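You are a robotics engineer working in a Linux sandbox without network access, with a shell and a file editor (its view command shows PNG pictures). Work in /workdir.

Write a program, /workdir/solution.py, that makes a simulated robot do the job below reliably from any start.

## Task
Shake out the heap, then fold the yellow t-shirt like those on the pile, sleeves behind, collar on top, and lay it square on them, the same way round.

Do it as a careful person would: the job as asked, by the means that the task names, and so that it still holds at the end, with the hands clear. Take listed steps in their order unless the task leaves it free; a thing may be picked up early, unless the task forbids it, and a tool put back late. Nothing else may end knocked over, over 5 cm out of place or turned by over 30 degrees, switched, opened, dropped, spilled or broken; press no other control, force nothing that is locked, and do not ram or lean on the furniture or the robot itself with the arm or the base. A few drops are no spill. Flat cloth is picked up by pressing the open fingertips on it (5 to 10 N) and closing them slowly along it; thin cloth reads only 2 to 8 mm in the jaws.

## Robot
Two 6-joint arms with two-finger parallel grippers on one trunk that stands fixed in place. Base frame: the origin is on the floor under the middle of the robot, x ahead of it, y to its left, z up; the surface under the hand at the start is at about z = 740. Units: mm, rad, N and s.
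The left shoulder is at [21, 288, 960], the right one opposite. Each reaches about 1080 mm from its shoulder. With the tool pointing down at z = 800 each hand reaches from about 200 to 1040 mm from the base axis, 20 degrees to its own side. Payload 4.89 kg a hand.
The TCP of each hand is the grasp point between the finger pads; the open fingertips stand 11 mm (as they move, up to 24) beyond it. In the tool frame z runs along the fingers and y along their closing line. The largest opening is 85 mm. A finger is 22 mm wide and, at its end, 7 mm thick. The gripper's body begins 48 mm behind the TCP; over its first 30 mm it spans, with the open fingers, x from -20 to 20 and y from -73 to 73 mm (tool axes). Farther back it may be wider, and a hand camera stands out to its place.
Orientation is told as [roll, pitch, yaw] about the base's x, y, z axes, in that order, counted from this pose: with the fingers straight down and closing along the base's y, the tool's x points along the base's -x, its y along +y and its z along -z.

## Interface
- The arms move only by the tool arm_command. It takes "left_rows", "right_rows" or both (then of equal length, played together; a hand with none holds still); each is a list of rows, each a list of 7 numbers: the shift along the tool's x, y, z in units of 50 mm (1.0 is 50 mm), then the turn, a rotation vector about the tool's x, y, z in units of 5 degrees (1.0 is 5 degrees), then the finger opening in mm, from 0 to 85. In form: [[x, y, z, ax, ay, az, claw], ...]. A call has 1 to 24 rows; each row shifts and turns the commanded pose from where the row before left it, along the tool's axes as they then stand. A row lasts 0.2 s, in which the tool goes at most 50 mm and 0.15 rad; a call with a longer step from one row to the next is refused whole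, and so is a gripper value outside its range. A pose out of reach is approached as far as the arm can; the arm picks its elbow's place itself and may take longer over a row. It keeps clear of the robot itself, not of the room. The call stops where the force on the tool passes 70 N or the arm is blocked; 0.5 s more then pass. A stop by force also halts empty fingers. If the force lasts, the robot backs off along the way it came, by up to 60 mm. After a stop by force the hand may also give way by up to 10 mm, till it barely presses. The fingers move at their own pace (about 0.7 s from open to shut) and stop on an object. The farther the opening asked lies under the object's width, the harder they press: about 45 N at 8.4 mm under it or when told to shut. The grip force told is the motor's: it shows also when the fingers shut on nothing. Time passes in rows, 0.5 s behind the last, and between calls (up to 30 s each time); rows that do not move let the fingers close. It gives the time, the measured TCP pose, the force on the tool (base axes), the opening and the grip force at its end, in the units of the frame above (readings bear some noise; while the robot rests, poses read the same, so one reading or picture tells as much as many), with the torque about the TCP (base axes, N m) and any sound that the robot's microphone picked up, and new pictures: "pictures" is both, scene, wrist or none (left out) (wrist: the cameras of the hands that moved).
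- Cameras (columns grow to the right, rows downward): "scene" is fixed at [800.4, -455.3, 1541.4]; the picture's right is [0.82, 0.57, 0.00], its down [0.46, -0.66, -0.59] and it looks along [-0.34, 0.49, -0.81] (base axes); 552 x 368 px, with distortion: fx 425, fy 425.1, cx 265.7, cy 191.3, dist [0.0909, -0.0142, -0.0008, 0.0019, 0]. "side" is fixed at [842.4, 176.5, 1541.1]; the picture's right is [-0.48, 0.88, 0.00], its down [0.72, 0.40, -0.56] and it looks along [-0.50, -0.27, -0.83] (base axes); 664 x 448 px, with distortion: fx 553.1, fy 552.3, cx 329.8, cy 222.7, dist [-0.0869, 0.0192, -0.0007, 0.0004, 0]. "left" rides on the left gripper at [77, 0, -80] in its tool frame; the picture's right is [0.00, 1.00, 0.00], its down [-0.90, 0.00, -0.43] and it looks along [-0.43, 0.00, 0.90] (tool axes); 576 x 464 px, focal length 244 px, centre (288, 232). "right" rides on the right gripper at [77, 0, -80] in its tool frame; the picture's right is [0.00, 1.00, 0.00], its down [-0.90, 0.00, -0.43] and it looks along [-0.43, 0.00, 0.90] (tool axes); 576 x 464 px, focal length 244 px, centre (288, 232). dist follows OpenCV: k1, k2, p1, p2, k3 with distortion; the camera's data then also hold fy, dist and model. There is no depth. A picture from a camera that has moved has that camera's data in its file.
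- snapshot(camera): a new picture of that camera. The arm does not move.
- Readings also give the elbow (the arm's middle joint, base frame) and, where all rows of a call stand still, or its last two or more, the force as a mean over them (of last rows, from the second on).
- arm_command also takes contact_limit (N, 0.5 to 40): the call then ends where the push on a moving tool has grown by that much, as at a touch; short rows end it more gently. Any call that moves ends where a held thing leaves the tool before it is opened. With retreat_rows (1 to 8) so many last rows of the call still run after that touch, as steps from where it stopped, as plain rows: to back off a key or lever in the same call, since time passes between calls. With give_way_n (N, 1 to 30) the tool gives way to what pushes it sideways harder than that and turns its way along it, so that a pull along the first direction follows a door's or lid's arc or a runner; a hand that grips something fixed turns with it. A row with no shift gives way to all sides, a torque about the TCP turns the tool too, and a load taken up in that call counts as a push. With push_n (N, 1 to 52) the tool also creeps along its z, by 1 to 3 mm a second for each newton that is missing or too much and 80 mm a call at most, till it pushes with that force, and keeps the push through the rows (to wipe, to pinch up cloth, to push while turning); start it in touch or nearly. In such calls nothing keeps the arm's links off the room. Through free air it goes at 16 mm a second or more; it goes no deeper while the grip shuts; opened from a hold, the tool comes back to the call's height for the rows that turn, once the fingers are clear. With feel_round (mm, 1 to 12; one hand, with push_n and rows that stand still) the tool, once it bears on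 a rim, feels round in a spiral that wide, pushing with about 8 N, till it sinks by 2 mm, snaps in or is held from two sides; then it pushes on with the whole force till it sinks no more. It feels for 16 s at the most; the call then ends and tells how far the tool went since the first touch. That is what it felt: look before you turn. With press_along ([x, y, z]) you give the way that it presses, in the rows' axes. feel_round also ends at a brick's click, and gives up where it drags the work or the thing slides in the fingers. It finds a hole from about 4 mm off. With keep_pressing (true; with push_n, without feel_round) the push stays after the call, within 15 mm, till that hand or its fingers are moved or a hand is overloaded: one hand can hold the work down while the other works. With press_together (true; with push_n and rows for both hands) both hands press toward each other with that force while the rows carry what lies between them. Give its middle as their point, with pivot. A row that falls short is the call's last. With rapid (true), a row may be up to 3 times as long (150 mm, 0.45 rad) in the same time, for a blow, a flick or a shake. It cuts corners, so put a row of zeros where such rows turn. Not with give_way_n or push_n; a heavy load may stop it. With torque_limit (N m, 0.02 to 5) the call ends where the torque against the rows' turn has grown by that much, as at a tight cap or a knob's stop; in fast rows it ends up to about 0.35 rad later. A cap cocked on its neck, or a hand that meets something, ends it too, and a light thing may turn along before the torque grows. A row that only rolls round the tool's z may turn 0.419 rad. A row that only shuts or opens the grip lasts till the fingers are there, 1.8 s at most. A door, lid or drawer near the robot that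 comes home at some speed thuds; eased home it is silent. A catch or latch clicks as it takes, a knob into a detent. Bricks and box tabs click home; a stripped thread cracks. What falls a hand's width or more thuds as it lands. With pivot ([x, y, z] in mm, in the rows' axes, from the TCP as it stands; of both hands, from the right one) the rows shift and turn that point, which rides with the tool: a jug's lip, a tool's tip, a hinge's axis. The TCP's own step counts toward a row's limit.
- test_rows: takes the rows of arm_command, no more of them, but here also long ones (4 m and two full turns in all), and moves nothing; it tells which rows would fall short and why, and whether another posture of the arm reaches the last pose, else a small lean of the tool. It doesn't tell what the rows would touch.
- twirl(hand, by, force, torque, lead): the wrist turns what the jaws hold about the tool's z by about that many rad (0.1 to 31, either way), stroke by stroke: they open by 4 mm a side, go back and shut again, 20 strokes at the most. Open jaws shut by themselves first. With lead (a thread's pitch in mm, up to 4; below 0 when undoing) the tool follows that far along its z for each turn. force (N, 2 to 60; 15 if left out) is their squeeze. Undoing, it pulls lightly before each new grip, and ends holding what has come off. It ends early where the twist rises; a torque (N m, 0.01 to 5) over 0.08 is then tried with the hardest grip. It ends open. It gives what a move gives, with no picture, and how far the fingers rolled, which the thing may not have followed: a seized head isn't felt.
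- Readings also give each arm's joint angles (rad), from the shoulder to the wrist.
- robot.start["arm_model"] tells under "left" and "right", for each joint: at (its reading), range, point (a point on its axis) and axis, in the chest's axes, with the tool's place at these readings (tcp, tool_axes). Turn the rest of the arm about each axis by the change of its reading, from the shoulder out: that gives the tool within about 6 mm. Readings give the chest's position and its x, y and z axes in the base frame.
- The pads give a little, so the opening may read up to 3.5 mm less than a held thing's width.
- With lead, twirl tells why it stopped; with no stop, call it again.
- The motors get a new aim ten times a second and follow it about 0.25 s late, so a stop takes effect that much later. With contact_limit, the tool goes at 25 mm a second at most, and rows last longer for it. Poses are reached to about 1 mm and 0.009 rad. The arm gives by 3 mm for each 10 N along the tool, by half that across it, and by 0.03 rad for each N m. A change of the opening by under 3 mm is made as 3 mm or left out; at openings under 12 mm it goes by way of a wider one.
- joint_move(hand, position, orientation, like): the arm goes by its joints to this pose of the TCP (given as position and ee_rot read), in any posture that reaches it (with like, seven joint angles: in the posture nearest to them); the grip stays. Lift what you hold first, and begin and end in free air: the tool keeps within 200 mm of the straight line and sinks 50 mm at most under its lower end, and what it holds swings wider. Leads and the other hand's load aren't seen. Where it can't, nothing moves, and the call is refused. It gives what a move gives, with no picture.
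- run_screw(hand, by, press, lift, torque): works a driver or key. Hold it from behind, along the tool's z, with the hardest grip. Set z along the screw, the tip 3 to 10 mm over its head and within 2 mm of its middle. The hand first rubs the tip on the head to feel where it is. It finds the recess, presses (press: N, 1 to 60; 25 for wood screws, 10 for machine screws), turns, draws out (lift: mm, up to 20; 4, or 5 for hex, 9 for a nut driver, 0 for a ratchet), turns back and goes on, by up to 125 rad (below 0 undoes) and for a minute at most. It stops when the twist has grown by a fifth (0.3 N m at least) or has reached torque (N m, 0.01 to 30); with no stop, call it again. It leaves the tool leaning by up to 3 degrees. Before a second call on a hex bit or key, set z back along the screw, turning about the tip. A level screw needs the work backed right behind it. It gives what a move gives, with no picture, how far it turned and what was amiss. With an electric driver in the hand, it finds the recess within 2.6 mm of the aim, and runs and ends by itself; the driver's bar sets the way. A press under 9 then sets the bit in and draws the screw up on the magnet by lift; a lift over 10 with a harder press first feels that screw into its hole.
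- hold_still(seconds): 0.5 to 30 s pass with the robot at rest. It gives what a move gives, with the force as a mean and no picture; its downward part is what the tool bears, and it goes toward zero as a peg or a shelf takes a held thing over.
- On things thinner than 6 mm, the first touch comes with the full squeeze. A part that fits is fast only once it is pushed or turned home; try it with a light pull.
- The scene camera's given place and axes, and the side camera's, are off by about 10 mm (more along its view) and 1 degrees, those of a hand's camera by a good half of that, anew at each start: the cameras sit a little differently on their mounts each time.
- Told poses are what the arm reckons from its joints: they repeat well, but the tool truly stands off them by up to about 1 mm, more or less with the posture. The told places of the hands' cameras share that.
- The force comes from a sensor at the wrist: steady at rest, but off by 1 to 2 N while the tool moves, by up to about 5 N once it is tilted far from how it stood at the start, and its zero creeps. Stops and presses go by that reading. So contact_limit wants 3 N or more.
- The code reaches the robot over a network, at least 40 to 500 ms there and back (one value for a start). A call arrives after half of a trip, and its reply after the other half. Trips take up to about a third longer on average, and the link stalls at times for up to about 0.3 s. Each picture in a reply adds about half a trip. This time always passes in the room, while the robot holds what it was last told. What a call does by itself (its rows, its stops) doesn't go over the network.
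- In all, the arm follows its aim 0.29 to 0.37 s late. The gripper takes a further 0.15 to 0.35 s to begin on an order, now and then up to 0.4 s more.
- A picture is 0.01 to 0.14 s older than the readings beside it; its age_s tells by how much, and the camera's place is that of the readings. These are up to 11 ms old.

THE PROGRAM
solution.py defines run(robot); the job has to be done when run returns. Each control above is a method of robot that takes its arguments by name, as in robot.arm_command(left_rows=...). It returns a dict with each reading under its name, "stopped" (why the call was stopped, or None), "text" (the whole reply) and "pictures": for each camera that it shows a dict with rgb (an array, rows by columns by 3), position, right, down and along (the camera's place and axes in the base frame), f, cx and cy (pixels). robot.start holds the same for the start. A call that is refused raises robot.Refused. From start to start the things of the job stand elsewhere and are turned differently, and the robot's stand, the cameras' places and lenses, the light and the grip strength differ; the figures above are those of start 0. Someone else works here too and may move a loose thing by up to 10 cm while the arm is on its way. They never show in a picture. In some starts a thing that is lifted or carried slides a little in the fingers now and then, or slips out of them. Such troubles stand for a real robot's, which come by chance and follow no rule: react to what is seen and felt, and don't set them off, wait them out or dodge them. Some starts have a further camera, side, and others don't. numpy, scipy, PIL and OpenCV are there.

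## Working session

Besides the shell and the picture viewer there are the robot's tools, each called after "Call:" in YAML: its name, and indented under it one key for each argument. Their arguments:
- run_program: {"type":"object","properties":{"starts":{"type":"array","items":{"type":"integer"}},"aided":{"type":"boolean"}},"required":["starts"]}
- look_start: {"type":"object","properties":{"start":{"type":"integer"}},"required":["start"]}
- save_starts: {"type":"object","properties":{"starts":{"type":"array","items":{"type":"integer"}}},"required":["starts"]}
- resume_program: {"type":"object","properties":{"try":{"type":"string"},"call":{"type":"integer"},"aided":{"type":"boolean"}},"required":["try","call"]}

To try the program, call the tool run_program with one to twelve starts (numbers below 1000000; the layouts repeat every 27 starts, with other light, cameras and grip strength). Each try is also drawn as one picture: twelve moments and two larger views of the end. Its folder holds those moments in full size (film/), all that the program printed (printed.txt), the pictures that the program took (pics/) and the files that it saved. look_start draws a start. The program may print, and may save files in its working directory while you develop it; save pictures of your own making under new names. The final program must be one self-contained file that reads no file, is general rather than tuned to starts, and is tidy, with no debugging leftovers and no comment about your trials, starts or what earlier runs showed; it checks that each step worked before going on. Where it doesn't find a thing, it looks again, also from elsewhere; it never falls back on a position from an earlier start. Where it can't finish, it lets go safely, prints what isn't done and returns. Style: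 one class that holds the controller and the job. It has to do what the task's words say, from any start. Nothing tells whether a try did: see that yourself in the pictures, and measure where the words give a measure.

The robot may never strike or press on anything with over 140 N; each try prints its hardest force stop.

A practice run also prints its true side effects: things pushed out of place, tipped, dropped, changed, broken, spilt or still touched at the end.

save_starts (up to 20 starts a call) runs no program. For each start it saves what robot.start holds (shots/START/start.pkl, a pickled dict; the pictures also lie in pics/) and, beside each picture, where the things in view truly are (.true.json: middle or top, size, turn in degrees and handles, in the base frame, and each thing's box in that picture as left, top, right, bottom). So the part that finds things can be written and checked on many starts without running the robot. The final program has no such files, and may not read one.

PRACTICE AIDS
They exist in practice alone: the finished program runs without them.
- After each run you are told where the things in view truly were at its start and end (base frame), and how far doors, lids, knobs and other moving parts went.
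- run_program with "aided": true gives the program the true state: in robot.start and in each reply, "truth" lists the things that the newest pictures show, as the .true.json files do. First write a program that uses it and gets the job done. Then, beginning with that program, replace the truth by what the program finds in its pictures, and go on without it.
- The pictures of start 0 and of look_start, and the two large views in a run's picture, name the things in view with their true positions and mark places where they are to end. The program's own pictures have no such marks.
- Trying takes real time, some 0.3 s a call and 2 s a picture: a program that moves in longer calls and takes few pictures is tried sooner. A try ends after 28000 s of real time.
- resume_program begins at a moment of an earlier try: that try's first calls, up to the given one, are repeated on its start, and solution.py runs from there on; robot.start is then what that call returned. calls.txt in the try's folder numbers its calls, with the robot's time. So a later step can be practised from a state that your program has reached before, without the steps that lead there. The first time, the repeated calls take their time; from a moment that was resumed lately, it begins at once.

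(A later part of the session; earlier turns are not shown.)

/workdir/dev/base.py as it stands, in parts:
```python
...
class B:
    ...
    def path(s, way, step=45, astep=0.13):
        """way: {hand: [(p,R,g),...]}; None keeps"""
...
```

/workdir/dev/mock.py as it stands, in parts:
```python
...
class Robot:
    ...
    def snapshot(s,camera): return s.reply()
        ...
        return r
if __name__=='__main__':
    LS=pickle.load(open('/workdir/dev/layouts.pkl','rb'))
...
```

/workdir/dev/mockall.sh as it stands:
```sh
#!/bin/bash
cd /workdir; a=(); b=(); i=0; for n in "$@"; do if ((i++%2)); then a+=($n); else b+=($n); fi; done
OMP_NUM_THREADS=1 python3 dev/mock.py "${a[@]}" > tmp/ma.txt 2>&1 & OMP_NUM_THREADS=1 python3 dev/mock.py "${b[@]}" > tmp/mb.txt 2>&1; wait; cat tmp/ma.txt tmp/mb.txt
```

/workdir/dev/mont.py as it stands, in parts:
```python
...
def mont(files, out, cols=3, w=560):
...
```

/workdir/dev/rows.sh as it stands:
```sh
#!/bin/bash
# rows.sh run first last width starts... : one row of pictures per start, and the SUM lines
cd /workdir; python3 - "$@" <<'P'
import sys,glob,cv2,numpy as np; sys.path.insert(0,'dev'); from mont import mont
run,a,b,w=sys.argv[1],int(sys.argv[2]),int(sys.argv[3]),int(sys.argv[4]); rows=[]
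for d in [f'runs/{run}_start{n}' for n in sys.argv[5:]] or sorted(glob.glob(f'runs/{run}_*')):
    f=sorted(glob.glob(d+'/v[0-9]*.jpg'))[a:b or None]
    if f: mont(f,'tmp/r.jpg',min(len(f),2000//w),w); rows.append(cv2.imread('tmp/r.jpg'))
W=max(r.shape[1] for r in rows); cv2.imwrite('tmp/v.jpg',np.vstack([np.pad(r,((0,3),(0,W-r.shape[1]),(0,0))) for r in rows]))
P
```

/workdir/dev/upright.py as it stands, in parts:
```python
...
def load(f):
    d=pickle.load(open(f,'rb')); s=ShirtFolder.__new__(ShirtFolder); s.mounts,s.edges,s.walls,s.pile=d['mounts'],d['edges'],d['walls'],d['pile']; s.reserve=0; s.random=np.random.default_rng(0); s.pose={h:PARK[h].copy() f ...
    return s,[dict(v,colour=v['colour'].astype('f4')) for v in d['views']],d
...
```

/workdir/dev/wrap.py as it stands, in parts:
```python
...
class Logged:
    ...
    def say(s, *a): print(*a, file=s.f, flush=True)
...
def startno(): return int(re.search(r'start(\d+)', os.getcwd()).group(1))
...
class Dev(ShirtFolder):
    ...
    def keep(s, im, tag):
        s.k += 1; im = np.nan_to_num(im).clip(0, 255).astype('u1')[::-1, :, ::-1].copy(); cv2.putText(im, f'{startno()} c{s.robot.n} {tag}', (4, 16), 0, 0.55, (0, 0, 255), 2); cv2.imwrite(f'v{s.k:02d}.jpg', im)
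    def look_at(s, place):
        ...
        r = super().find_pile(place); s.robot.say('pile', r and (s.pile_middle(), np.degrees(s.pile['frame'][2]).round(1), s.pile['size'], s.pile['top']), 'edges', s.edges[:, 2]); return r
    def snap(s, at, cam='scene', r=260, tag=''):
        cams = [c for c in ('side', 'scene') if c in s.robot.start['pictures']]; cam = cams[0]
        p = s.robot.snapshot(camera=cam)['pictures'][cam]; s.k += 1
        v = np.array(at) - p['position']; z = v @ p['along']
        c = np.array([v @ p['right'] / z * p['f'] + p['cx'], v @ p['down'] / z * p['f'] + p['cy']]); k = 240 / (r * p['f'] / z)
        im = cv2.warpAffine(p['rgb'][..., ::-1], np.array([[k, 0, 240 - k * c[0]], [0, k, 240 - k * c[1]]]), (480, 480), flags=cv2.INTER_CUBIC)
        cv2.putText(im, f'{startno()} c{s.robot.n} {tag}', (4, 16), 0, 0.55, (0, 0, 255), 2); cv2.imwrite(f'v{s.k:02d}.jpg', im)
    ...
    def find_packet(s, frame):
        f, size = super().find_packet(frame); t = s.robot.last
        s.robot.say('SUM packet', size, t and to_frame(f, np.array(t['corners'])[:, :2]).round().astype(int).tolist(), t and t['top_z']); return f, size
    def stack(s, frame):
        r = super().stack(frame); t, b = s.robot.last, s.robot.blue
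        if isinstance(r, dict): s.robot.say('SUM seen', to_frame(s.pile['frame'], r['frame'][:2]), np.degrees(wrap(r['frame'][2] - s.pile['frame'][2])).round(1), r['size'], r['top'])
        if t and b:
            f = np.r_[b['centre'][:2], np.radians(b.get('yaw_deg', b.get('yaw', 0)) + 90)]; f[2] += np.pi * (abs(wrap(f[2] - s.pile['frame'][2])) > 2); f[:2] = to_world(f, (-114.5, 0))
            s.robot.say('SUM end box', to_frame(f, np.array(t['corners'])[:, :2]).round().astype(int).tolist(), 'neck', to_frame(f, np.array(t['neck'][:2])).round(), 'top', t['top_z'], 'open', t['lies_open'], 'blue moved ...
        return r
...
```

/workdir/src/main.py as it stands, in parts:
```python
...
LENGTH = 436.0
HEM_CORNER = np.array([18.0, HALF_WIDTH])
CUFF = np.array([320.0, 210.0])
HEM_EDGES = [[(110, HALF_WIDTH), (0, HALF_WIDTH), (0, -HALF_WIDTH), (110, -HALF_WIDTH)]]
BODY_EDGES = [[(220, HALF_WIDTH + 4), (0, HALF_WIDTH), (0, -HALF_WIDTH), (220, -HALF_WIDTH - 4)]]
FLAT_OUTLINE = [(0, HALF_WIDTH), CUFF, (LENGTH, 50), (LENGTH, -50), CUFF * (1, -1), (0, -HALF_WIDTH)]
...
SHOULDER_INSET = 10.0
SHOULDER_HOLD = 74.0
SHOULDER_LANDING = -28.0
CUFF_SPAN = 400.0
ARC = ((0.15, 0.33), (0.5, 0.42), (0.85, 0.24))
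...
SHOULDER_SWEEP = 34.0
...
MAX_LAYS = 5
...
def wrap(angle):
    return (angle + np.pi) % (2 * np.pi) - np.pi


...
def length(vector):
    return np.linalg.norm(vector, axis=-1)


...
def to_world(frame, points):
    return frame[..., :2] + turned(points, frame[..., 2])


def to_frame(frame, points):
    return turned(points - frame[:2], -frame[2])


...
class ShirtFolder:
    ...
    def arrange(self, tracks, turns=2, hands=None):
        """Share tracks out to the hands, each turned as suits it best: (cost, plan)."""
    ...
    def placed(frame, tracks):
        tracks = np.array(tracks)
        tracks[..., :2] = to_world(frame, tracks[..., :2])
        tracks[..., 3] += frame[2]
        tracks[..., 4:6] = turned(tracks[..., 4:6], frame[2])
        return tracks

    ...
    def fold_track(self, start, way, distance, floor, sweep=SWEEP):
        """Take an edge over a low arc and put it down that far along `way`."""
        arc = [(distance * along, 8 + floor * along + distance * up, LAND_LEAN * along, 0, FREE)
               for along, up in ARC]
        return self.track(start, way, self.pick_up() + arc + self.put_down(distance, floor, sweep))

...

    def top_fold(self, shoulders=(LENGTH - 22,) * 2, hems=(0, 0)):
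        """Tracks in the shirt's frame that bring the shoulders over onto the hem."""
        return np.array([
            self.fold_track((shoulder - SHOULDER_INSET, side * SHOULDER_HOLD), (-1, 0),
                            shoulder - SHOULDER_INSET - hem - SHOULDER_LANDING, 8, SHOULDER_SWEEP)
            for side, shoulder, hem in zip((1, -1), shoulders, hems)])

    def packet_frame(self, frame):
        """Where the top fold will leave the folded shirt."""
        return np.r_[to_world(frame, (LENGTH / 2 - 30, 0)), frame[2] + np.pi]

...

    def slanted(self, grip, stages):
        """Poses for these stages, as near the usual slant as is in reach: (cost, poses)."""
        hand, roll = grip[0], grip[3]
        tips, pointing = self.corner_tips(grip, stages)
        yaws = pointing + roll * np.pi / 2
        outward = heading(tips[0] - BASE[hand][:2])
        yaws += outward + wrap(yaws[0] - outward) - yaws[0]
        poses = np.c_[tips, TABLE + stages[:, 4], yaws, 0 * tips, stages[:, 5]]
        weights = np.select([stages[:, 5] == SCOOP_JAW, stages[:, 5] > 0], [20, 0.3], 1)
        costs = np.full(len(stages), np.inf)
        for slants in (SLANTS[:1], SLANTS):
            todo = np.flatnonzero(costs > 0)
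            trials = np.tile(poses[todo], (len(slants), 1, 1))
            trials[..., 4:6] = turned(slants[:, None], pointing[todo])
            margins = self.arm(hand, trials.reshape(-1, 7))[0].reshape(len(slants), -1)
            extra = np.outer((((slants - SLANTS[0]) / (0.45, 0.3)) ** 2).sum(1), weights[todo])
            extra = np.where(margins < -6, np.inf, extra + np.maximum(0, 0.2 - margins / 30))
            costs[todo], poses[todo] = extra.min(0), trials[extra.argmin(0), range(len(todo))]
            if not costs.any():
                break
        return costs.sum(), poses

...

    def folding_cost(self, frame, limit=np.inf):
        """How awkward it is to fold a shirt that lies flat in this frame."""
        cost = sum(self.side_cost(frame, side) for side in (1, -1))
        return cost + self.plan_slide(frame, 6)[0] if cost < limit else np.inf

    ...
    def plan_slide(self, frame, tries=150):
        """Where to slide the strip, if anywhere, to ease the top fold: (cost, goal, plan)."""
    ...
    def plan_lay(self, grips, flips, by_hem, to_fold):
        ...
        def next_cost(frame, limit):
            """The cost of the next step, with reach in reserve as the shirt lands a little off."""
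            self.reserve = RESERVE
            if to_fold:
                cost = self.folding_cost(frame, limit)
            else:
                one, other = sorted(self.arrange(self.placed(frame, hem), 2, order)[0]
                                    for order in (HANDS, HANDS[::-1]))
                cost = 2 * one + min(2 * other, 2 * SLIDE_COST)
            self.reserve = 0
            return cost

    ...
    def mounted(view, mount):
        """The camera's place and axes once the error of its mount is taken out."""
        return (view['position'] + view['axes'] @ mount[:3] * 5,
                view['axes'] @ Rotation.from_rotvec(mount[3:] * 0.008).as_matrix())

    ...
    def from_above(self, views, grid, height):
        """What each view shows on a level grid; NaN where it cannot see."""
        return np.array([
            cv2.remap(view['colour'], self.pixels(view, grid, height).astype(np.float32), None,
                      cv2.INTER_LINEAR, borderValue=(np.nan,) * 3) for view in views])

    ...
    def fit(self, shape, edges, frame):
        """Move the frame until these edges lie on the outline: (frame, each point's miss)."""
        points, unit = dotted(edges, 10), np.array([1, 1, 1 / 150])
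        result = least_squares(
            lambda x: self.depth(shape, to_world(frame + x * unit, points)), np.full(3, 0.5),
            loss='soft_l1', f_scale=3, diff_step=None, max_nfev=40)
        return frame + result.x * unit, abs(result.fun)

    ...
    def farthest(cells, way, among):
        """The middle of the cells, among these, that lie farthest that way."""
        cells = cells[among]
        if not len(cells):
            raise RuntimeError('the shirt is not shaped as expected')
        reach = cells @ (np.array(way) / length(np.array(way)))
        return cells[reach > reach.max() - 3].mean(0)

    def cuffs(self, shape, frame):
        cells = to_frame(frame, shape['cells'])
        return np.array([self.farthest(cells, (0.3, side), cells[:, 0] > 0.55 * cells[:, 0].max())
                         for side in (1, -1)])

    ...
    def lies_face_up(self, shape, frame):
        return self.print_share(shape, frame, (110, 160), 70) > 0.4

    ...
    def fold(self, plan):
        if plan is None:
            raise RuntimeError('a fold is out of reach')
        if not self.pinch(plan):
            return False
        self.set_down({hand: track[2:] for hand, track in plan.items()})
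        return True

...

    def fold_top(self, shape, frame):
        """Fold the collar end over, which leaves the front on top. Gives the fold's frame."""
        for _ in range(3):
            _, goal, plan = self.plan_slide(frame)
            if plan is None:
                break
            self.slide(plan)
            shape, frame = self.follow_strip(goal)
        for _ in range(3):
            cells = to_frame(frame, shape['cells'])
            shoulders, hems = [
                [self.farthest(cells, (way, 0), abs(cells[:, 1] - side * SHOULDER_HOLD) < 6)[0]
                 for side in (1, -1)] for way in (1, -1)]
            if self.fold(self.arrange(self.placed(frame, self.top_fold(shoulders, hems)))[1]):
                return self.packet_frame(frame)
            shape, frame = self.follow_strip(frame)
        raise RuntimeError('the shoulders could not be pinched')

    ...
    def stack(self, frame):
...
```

```bash
cd /workdir; python3 - <<'E'
p='src/main.py'; s=open(p).read()
def rep(a,b,n=1):
    global s
    assert s.count(a)==n,(s.count(a),a); s=s.replace(a,b)
rep("def folding_cost(self, frame, limit=np.inf):","def folding_cost(self, frame, limit=np.inf, tries=150):")
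rep("self.plan_slide(frame, 6)[0]","self.plan_slide(frame, tries)[0]")
rep("cost = self.folding_cost(frame, limit)","cost = self.folding_cost(frame, limit, 6)")
a=s.index("    def top_fold(self"); b=s.index("    def packet_frame(")
s=s[:a]+'''    def top_fold(self, shoulders=SHOULDERS, hems=SHOULDERS * (0, 1)):
        """Tracks in the shirt's frame that bring the shoulders over onto the hem."""
        starts = shoulders - (SHOULDER_INSET, 0)
        ways = hems - (SHOULDER_BEYOND, 0) - starts
        return np.array([self.fold_track(start, way / length(way), length(way), 8, SHOULDER_SWEEP)
                         for start, way in zip(starts, ways)])

'''+s[b:]
rep("SHOULDER_HOLD = 74.0\nSHOULDER_LANDING = -28.0\n","SHOULDER_HOLD = 19.0\nSHOULDER_BEYOND = 28.0\n")
rep("CUFF = np.array([320.0, 210.0])\n","CUFF = np.array([320.0, 210.0])\nSHOULDERS = np.array([(LENGTH - 22, 74), (LENGTH - 22, -74)])\n")
a=s.index("            cells = to_frame(frame, shape['cells'])\n            shoulders, hems = ["); b=s.index("                return self.packet_frame(frame)")
s=s[:a]+"""            tracks = self.top_fold(*self.strip_ends(shape, frame))
            if self.fold(self.arrange(self.placed(frame, tracks))[1]):
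"""+s[b:]
rep("    def fold_top(self, shape, frame):",'''    def strip_ends(self, shape, frame):
        """Where to hold the strip's shoulders, and the points of the hem that they belong on."""
        cells = to_frame(frame, shape['cells'])
        upper, lower = [
            np.array([self.farthest(cells, (0, side), abs(cells[:, 0] - along) < 8)[1]
                      for side in (1, -1)]) for along in (LENGTH - 55, 25)]
        half = np.clip((upper[0] - upper[1]) / 2 - SHOULDER_HOLD, 64, 84)
        return [np.array([(self.farthest(cells, (way, 0), abs(cells[:, 1] - across) < 6)[0], across)
                          for across in edges.mean() + np.array([half, -half])])
                for way, edges in ((1, upper), (-1, lower))]

    def fold_top(self, shape, frame):''')
open(p,'w').write(s)
E
cat > dev/v13.py <<'E'
STARTS = [432, 434, 437, 452, 459, 444, 445, 464, 441, 450, 453, 436]
def variant(cls):
    global MAX_LAYS
    v2 = startno() in (459, 444, 445, 464); MAX_LAYS = 5
    class V(cls):
        again = False
        def run(s):
            s.robot.say('SUM variant', 'V2' if v2 else 'V0'); super().run()
        def hang_by_cuffs(s, shape, frame): return not v2 and super().hang_by_cuffs(shape, frame)
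        def hang_by_hem(s, shape, frame):
            global HEM_INSET
            HEM_INSET = 12 if s.again else -2
            s.again = s.lies_face_up(shape, frame); return super().hang_by_hem(shape, frame)
        def body_lies_flat(s, shape, frame): return super().body_lies_flat(shape, frame) and not s.again
        def plan_stacking(s, *a):
            r = super().plan_stacking(*a); s.carry = r[1]; return r
        carry = None
        def glide(s, ways, *a, **k):
            if s.carry and len(ways) == 1 and len(list(ways.values())[0]) > 15:
                (h, p), = ways.items(); s.carry = None
                for part in (p[:5], p[5:10], p[10:15], p[15:17], p[17:19], p[19:]):
                    super().glide({h: part}, *a, **k); s.wrist(h); s.snap(part[-1, :3], r=230)
            else: super().glide(ways, *a, **k)
        def wrist(s, h):
            s.k += 1; cv2.imwrite(f'w{s.k:02d}.jpg', s.robot.snapshot(camera=h)['pictures'][h]['rgb'][..., ::-1])
    return V
E
sed -i "s/cv2.putText(im, f'{startno()} c{s.robot.n} {tag}', (4, 16), 0, 0.55, (0, 0, 255), 2); cv2.imwrite(f'v{s.k:02d}.jpg', im)\$/&/" dev/wrap.py
python3 - <<'E'
p='/workdir/dev/wrap.py'; s=open(p).read()
a=s.index("    def snap("); b=s.index("    def slanted(")
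s=s[:a]+s[a:b].replace("f'v{s.k:02d}.jpg'","f's{s.k:02d}.jpg'")+s[b:]
open(p,'w').write(s)
E
dev/mockall.sh 18 5; cat src/main.py dev/wrap.py dev/v13.py > solution.py; python3 -c "import solution"
```

```text
5 True sim 191 low -4 2c 3s 11 (760,25,220) | 2HF 13s 7 (460,-150,20) | f2 | f2 | f2 | stack 0s 5 ('right', -1, 0.9, 1) lean 0.5 far 278 push 0 spin 138
5 False sim 237 low -2 2c 3s 11 (760,25,220) | 2c 3s 6 (760,-225,110) | 2HF 13s 7 (460,-150,20) | f2 | f2 | f2 | stack 0s 4 ('right', -1, -0.3, -1) lean 0.8 far 292 push 0 spin 135
18 True sim 283 low 3 2c 2s 7 (510,500,270) | 2HF 25s 28 (735,400,170) | 2HF 9s 30 (735,400,170) | 2HF 9s 30 (735,400,170) | f2 | f1 | f1 | f2 | stack 0s 6 ('left', -1, -0.6, 1) lean 0.8 far 198 push 58 spin 99
18 False sim 249 low 5 2c 2s 7 (510,500,270) | 2c 2s 14 (710,400,170) | 2HF 14s 31 (360,500,330) | f1 | f1 | f2 | f2 | stack 0s 4 ('left', -1, -0.3, -1) lean 0.8 far 288 push 0 spin 62
```

Call:
run_program:
  starts: [432,434,437,452,459,444,445,464,441,450,453,436]
  aided: true

```text
start 432: the program ran to its end; ended at 388 s after 159 calls; force stops 0; side effects: none; picture: runs/041_start432/film.png
truly, at the start (base frame, mm): yellow tie-dyed t-shirt middle [654.0, -61.0, 774.0], its own corners (two of the hem, then the upper outer ends) [[732.0, -80.0, 742.0], [661.0, -67.0, 741.0], [642.0, 48.0, 741.0], [680.0, -151.0, 741.0]], the middle of its top edge [580.0, -8.0, 748.0], 20% lying open; folded blue t-shirt middle [402.0, -516.0, 771.0], turned -105.0 degrees; folded pink t-shirt middle [407.0, -520.0, 750.0], turned -106.0 degrees
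truly, at the end (base frame, mm): yellow tie-dyed t-shirt middle [388.0, -490.0, 792.0], its own corners (two of the hem, then the upper outer ends) [[438.0, -463.0, 791.0], [414.0, -551.0, 791.0], [436.0, -540.0, 788.0], [449.0, -453.0, 788.0]], the middle of its top edge [524.0, -514.0, 780.0], 32% lying open; folded blue t-shirt middle [400.0, -517.0, 771.0], turned -105.0 degrees

start 434: the program ran to its end; ended at 332 s after 134 calls; force stops 0; side effects: none; picture: runs/041_start434/film.png
truly, at the start (base frame, mm): yellow tie-dyed t-shirt middle [561.0, 484.0, 774.0], its own corners (two of the hem, then the upper outer ends) [[552.0, 564.0, 742.0], [564.0, 492.0, 741.0], [464.0, 434.0, 741.0], [636.0, 539.0, 741.0]], the middle of its top edge [538.0, 396.0, 748.0], 20% lying open
truly, at the end (base frame, mm): yellow tie-dyed t-shirt middle [591.0, 424.0, 748.0], its own corners (two of the hem, then the upper outer ends) [[619.0, 198.0, 750.0], [542.0, 212.0, 756.0], [602.0, 492.0, 756.0], [592.0, 500.0, 765.0]], the middle of its top edge [617.0, 619.0, 742.0], 57% lying open
Not done: a fold is out of reach

start 437: the program ran to its end; ended at 334 s after 144 calls; force stops 0; side effects: none; picture: runs/041_start437/film.png
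truly, at the start (base frame, mm): yellow tie-dyed t-shirt middle [646.0, 0.0, 774.0], its own corners (two of the hem, then the upper outer ends) [[704.0, 55.0, 742.0], [655.0, 2.0, 741.0], [548.0, 46.0, 741.0], [736.0, -26.0, 741.0]], the middle of its top edge [563.0, -36.0, 748.0], 20% lying open
truly, at the end (base frame, mm): yellow tie-dyed t-shirt middle [844.0, -435.0, 794.0], its own corners (two of the hem, then the upper outer ends) [[824.0, -342.0, 792.0], [900.0, -373.0, 794.0], [903.0, -532.0, 801.0], [824.0, -364.0, 788.0]], the middle of its top edge [891.0, -321.0, 783.0], 31% lying open

start 452: the program ran to its end; ended at 346 s after 140 calls; force stops 0; side effects: none; picture: runs/041_start452/film.png
truly, at the start (base frame, mm): yellow tie-dyed t-shirt middle [760.0, 45.0, 774.0], its own corners (two of the hem, then the upper outer ends) [[798.0, 117.0, 742.0], [768.0, 50.0, 741.0], [652.0, 59.0, 741.0], [854.0, 49.0, 741.0]], the middle of its top edge [692.0, -15.0, 748.0], 20% lying open
truly, at the end (base frame, mm): yellow tie-dyed t-shirt middle [935.0, -493.0, 793.0], its own corners (two of the hem, then the upper outer ends) [[944.0, -423.0, 790.0], [983.0, -475.0, 797.0], [1003.0, -521.0, 791.0], [937.0, -423.0, 791.0]], the middle of its top edge [1025.0, -401.0, 783.0], 32% lying open

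start 459: the program ran to its end; ended at 362 s after 155 calls; force stops 0; side effects: none; picture: runs/041_start459/film.png
truly, at the start (base frame, mm): yellow tie-dyed t-shirt middle [654.0, -61.0, 774.0], its own corners (two of the hem, then the upper outer ends) [[732.0, -80.0, 742.0], [661.0, -67.0, 741.0], [642.0, 48.0, 741.0], [680.0, -151.0, 741.0]], the middle of its top edge [580.0, -8.0, 748.0], 20% lying open; folded blue t-shirt middle [402.0, -516.0, 771.0], turned -105.0 degrees; folded pink t-shirt middle [407.0, -520.0, 750.0], turned -106.0 degrees
truly, at the end (base frame, mm): yellow tie-dyed t-shirt middle [391.0, -497.0, 795.0], its own corners (two of the hem, then the upper outer ends) [[466.0, -483.0, 795.0], [434.0, -535.0, 794.0], [398.0, -531.0, 798.0], [398.0, -436.0, 794.0]], the middle of its top edge [521.0, -529.0, 784.0], 31% lying open; folded blue t-shirt middle [401.0, -517.0, 771.0], turned -105.0 degrees; folded pink t-shirt middle [406.0, -520.0, 750.0], turned -106.0 degrees

start 444: the program ran to its end; ended at 324 s after 155 calls; force stops 0; side effects: none; picture: runs/041_start444/film.png
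truly, at the start (base frame, mm): yellow tie-dyed t-shirt middle [577.0, -72.0, 774.0], its own corners (two of the hem, then the upper outer ends) [[657.0, -79.0, 742.0], [585.0, -77.0, 741.0], [547.0, 33.0, 741.0], [617.0, -157.0, 741.0]], the middle of its top edge [495.0, -32.0, 748.0], 20% lying open; folded blue t-shirt middle [418.0, -598.0, 771.0], turned -79.0 degrees
truly, at the end (base frame, mm): yellow tie-dyed t-shirt middle [403.0, -585.0, 795.0], its own corners (two of the hem, then the upper outer ends) [[469.0, -542.0, 791.0], [472.0, -604.0, 788.0], [401.0, -604.0, 793.0], [380.0, -499.0, 778.0]], the middle of its top edge [542.0, -569.0, 782.0], 31% lying open; folded pink t-shirt middle [426.0, -590.0, 750.0], turned -80.0 degrees

start 445: the program ran to its end; ended at 355 s after 157 calls; force stops 0; side effects: none; picture: runs/041_start445/film.png
truly, at the start (base frame, mm): yellow tie-dyed t-shirt middle [526.0, 395.0, 774.0], its own corners (two of the hem, then the upper outer ends) [[607.0, 391.0, 742.0], [534.0, 390.0, 741.0], [492.0, 499.0, 741.0], [570.0, 312.0, 741.0]], the middle of its top edge [443.0, 431.0, 748.0], 20% lying open; folded blue t-shirt middle [345.0, -94.0, 771.0], turned -85.0 degrees; folded pink t-shirt middle [354.0, -89.0, 750.0], turned -86.0 degrees
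truly, at the end (base frame, mm): yellow tie-dyed t-shirt middle [331.0, -88.0, 795.0], its own corners (two of the hem, then the upper outer ends) [[380.0, -41.0, 789.0], [392.0, -97.0, 795.0], [344.0, -139.0, 794.0], [410.0, -32.0, 783.0]], the middle of its top edge [459.0, -68.0, 779.0], 30% lying open

start 464: the program ran to its end; ended at 299 s after 144 calls; force stops 0; side effects: none; picture: runs/041_start464/film.png
truly, at the start (base frame, mm): yellow tie-dyed t-shirt middle [646.0, 0.0, 774.0], its own corners (two of the hem, then the upper outer ends) [[704.0, 55.0, 742.0], [655.0, 2.0, 741.0], [548.0, 46.0, 741.0], [736.0, -26.0, 741.0]], the middle of its top edge [563.0, -36.0, 748.0], 20% lying open
truly, at the end (base frame, mm): yellow tie-dyed t-shirt middle [842.0, -438.0, 794.0], its own corners (two of the hem, then the upper outer ends) [[826.0, -362.0, 790.0], [881.0, -397.0, 798.0], [881.0, -439.0, 799.0], [806.0, -378.0, 800.0]], the middle of its top edge [897.0, -331.0, 783.0], 31% lying open

start 441: the program ran to its end; ended at 353 s after 176 calls; force stops 0; side effects: none; picture: runs/041_start441/film.png
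truly, at the start (base frame, mm): yellow tie-dyed t-shirt middle [484.0, 485.0, 774.0], its own corners (two of the hem, then the upper outer ends) [[493.0, 565.0, 742.0], [489.0, 493.0, 741.0], [378.0, 458.0, 741.0], [569.0, 523.0, 741.0]], the middle of its top edge [442.0, 404.0, 748.0], 20% lying open
truly, at the end (base frame, mm): yellow tie-dyed t-shirt middle [944.0, 313.0, 793.0], its own corners (two of the hem, then the upper outer ends) [[886.0, 368.0, 790.0], [971.0, 398.0, 790.0], [1022.0, 364.0, 791.0], [906.0, 301.0, 786.0]], the middle of its top edge [895.0, 421.0, 771.0], 31% lying open

start 450: the program ran to its end; ended at 348 s after 117 calls; force stops 0; side effects: none; picture: runs/041_start450/film.png
truly, at the start (base frame, mm): yellow tie-dyed t-shirt middle [486.0, 469.0, 774.0], its own corners (two of the hem, then the upper outer ends) [[510.0, 546.0, 742.0], [492.0, 476.0, 741.0], [377.0, 464.0, 741.0], [577.0, 490.0, 741.0]], the middle of its top edge [429.0, 398.0, 748.0], 20% lying open
truly, at the end (base frame, mm): yellow tie-dyed t-shirt middle [501.0, 436.0, 744.0], its own corners (two of the hem, then the upper outer ends) [[752.0, 559.0, 743.0], [700.0, 237.0, 748.0], [378.0, 274.0, 745.0], [396.0, 627.0, 764.0]], the middle of its top edge [306.0, 476.0, 742.0], 95% lying open; folded blue t-shirt middle [896.0, 324.0, 771.0], turned 0.0 degrees; folded pink t-shirt middle [896.0, 331.0, 750.0], turned -2.0 degrees
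Not done: the shirt would not lie flat

start 453: the program ran to its end; ended at 325 s after 118 calls; force stops 0; side effects: none; picture: runs/041_start453/film.png
truly, at the start (base frame, mm): yellow tie-dyed t-shirt middle [510.0, 443.0, 774.0], its own corners (two of the hem, then the upper outer ends) [[476.0, 515.0, 742.0], [510.0, 452.0, 741.0], [434.0, 364.0, 741.0], [563.0, 520.0, 741.0]], the middle of its top edge [517.0, 352.0, 748.0], 20% lying open
truly, at the end (base frame, mm): yellow tie-dyed t-shirt middle [552.0, 363.0, 744.0], its own corners (two of the hem, then the upper outer ends) [[765.0, 540.0, 743.0], [783.0, 222.0, 747.0], [484.0, 182.0, 741.0], [451.0, 558.0, 741.0]], the middle of its top edge [354.0, 351.0, 742.0], 96% lying open; folded blue t-shirt middle [937.0, 304.0, 771.0], turned 15.0 degrees; folded pink t-shirt middle [930.0, 311.0, 750.0], turned 14.0 degrees
Not done: the shirt would not lie flat

start 436: the program ran to its end; ended at 231 s after 110 calls; force stops 0; side effects: none; picture: runs/041_start436/film.png
truly, at the start (base frame, mm): yellow tie-dyed t-shirt middle [709.0, 17.0, 774.0], its own corners (two of the hem, then the upper outer ends) [[762.0, 77.0, 742.0], [718.0, 20.0, 741.0], [607.0, 55.0, 741.0], [801.0, -2.0, 741.0]], the middle of its top edge [629.0, -25.0, 748.0], 20% lying open
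truly, at the end (base frame, mm): yellow tie-dyed t-shirt middle [753.0, -110.0, 747.0], its own corners (two of the hem, then the upper outer ends) [[679.0, -301.0, 751.0], [617.0, -276.0, 748.0], [758.0, 23.0, 755.0], [808.0, -56.0, 770.0]], the middle of its top edge [859.0, 57.0, 742.0], 55% lying open
Not done: a fold is out of reach
```

```bash
cd /workdir; grep SUM runs/041_*/log.txt | sed 's/runs.041_start//; s/.log.txt:SUM//'; dev/rows.sh 041 2 0 180 432 437 452 459 444 445 464 441
```

```text
432 variant V0
432 packet [232.8 187.8] [[229, 95], [1, 94], [1, -96], [239, -74]] 778.0
432 stacking 7.4  ('right', -1, 1.5, -1) lean 0.4 far 360 push 0 spin -194
432 seen [ 150.  -209.6] 105.6 [336. 296.] 798.0
432 end box [[-5, -78], [240, -40], [202, 132], [-22, 90]] neck [233.  35.] top 814.0 open 0.32 blue moved 2.0
434 variant V0
436 variant V0
437 variant V0
437 packet [217.5 192.1] [[217, 98], [3, 104], [3, -92], [210, -75]] 785.0
437 stacking 3.6  ('right', -1, -0.3, -1) lean 0.8 far 296 push 0 spin -137
437 seen [-3.8 -7.6] 7.1 [226.3 203.9] 806.0
437 end box [[-7, 89], [10, -97], [239, -34], [204, 121]] neck [221.  21.] top 826.0 open 0.31 blue moved 0.0
441 variant V0
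441 packet [218.4 189. ] [[222, -87], [219, 81], [7, 101], [0, -98]] 781.0
441 stacking 9.2  ('left', 1, 1.2, -1) lean 0.8 far 839 push 99 spin -240
441 seen [ 14.3 -17.2] 8.3 [233.6 207.4] 800.0
441 end box [[8, 85], [39, -109], [256, -65], [206, 114]] neck [236.  35.] top 816.0 open 0.31 blue moved 1.0
444 variant V2
444 packet [222.  199.1] [[206, 85], [8, 96], [5, -108], [224, -86]] 784.0
444 stacking 2.7  ('right', -1, 1.2, -1) lean 0.8 far 267 push 0 spin -166
444 seen [1.4 8.3] 1.6 [236.7 215.4] 808.0
444 end box [[6, 108], [5, -85], [230, -70], [208, 104]] neck [242.   5.] top 823.0 open 0.31 blue moved 0.0
445 variant V2
445 packet [226.2 193.6] [[2, -91], [226, -87], [221, 109], [6, 94]] 779.0
445 stacking 9.0  ('left', -1, -0.9, 1) lean 0.3 far 197 push 0 spin 82
445 seen [-14.1   3.6] 5.3 [243.5 210.8] 800.0
445 end box [[-4, 66], [5, -90], [227, -69], [201, 129]] neck [232.  18.] top 827.0 open 0.3 blue moved 3.0
450 variant V0
452 variant V0
452 packet [226.2 187.6] [[222, -102], [225, 95], [6, 101], [0, -94]] 774.0
452 stacking 4.4  ('right', -1, 0.6, -1) lean 0.7 far 560 push 18 spin 114
452 seen [-11.5  -5.2] 7.2 [234.9 201.8] 808.0
452 end box [[-17, 94], [10, -95], [225, -72], [198, 124]] neck [223.  22.] top 815.0 open 0.32 blue moved 0.0
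453 variant V0
459 variant V2
459 packet [220.6 191.8] [[220, -84], [209, 90], [2, 94], [-3, -96]] 778.0
459 stacking 6.6  ('right', -1, 1.5, -1) lean 0.6 far 342 push 0 spin -195
459 seen [ 152.8 -237.3] 104.5 [361.4 299.3] 802.0
459 end box [[2, -85], [225, -66], [204, 113], [-4, 97]] neck [234.  19.] top 818.0 open 0.31 blue moved 1.0
464 variant V2
464 packet [217.9 182.9] [[216, 94], [4, 103], [4, -93], [215, -94]] 779.0
464 stacking 3.6  ('right', -1, -0.3, -1) lean 0.8 far 301 push 0 spin -137
464 seen [-13.2  -4.8] 5.7 [234.5 202.5] 802.0
464 end box [[-15, 89], [0, -98], [215, -83], [198, 120]] neck [216.  11.] top 817.0 open 0.31 blue moved 1.0
```

View /workdir/tmp/v.jpg

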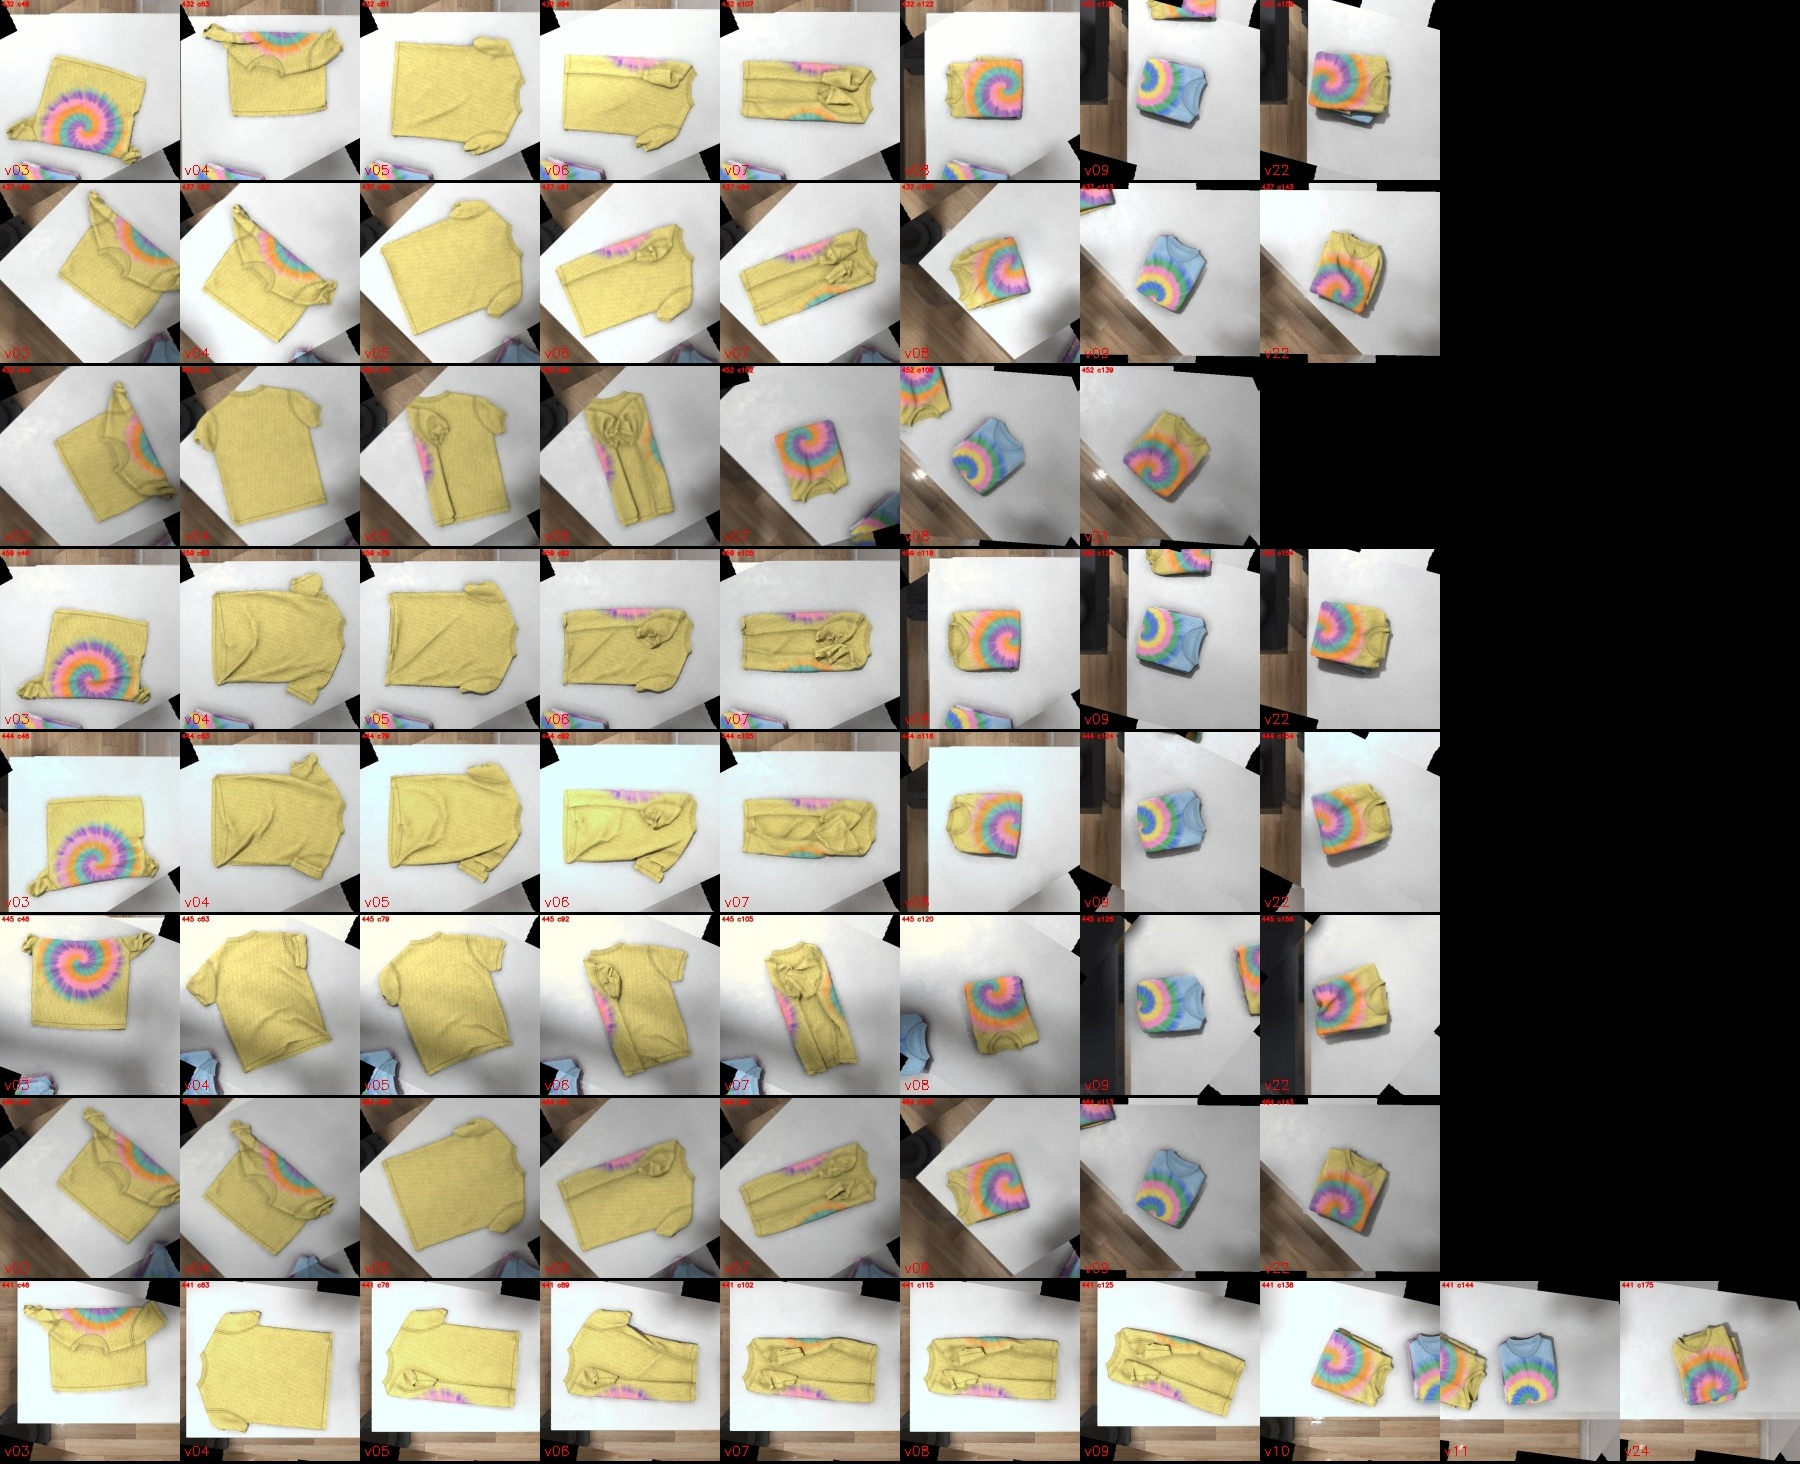

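```bash
cd /workdir; cat > dev/ends.py <<'E'
"ends.py run [starts]: packet before and after the transfer, upright, with the pile's outline"
import sys,os; sys.path.insert(0,'/workdir/dev')
from upright import *
def one(f,frame,z,tag,cell=0.8):
    s,views,d=load(f); A,U=np.meshgrid(np.arange(290,-50,-cell),np.arange(160,-160,-cell),indexing='ij'); g=to_world(frame,np.stack([A,U],-1)); L=s.from_above(views,g,z)
    w=np.array([1/(length(g-s.mounted(v,s.mounts[v['hand']])[0][:2])+30)**6 for v in views])[...,None]*~np.isnan(L)
    im=np.nan_to_num(np.nansum(L*w,0)/w.sum(0)); im=(im*min(1.6,200/np.percentile(im,80))).clip(0,255).astype('u1')[...,::-1].copy()
    P=lambda a,u:(int((160-u)/cell),int((290-a)/cell))
    cv2.rectangle(im,P(-3,94.5),P(226,-94.5),(255,0,0),1); cv2.putText(im,tag,(4,16),0,0.55,(0,0,255),2); return im
if __name__=='__main__':
    run=sys.argv[1]; ims=[]
    for d in [f'runs/{run}_start{n}' for n in sys.argv[2:]] or sorted(glob.glob(f'runs/{run}_*')):
        log=open(d+'/log.txt').read().split('\n')
        if not any(l.startswith('SUM seen') for l in log): continue
        fs=sorted(glob.glob(d+'/v*.pkl')); pile=load(fs[-1])[2]['pile']
        k=max(i for i,l in enumerate(log) if l.startswith('SUM packet')); fit=[l for l in log[:k] if l.startswith('   fit')][-1]; f=np.array(fit[fit.index('[')+1:fit.index(']')].split(),float)/(1,1,57.3)
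        pk=[x for x in fs if length(pickle.load(open(x,'rb'))['place']-to_world(f,(111,0)))<100][-1]
        ims.append(np.vstack([one(pk,f,760,d[5:]),one(fs[-1],pile['frame'],802,'')]))
    while len(ims)%5 and len(ims)>5: ims.append(0*ims[0])
    cv2.imwrite('tmp/v.jpg',np.vstack([np.hstack(ims[i:i+5]) for i in range(0,len(ims),5)]))
E
python3 dev/ends.py 041; cp tmp/v.jpg tmp/v1.jpg; python3 - <<'E'
import sys,glob,cv2,numpy as np; sys.path.insert(0,'dev'); from mont import mont
rows=[]
for n in (432,437,452,444,441):
    for k in 'ws':
        f=sorted(glob.glob(f'runs/041_start{n}/{k}[0-9]*.jpg')); mont(f,'tmp/r.jpg',6,300 if k=='w' else 300); r=cv2.imread('tmp/r.jpg')
        if k=='w': rows.append(r)
W=max(r.shape[1] for r in rows); cv2.imwrite('tmp/v.jpg',np.vstack([np.pad(r,((0,3),(0,W-r.shape[1]),(0,0))) for r in rows]))
E
```

```text
(no output)
```

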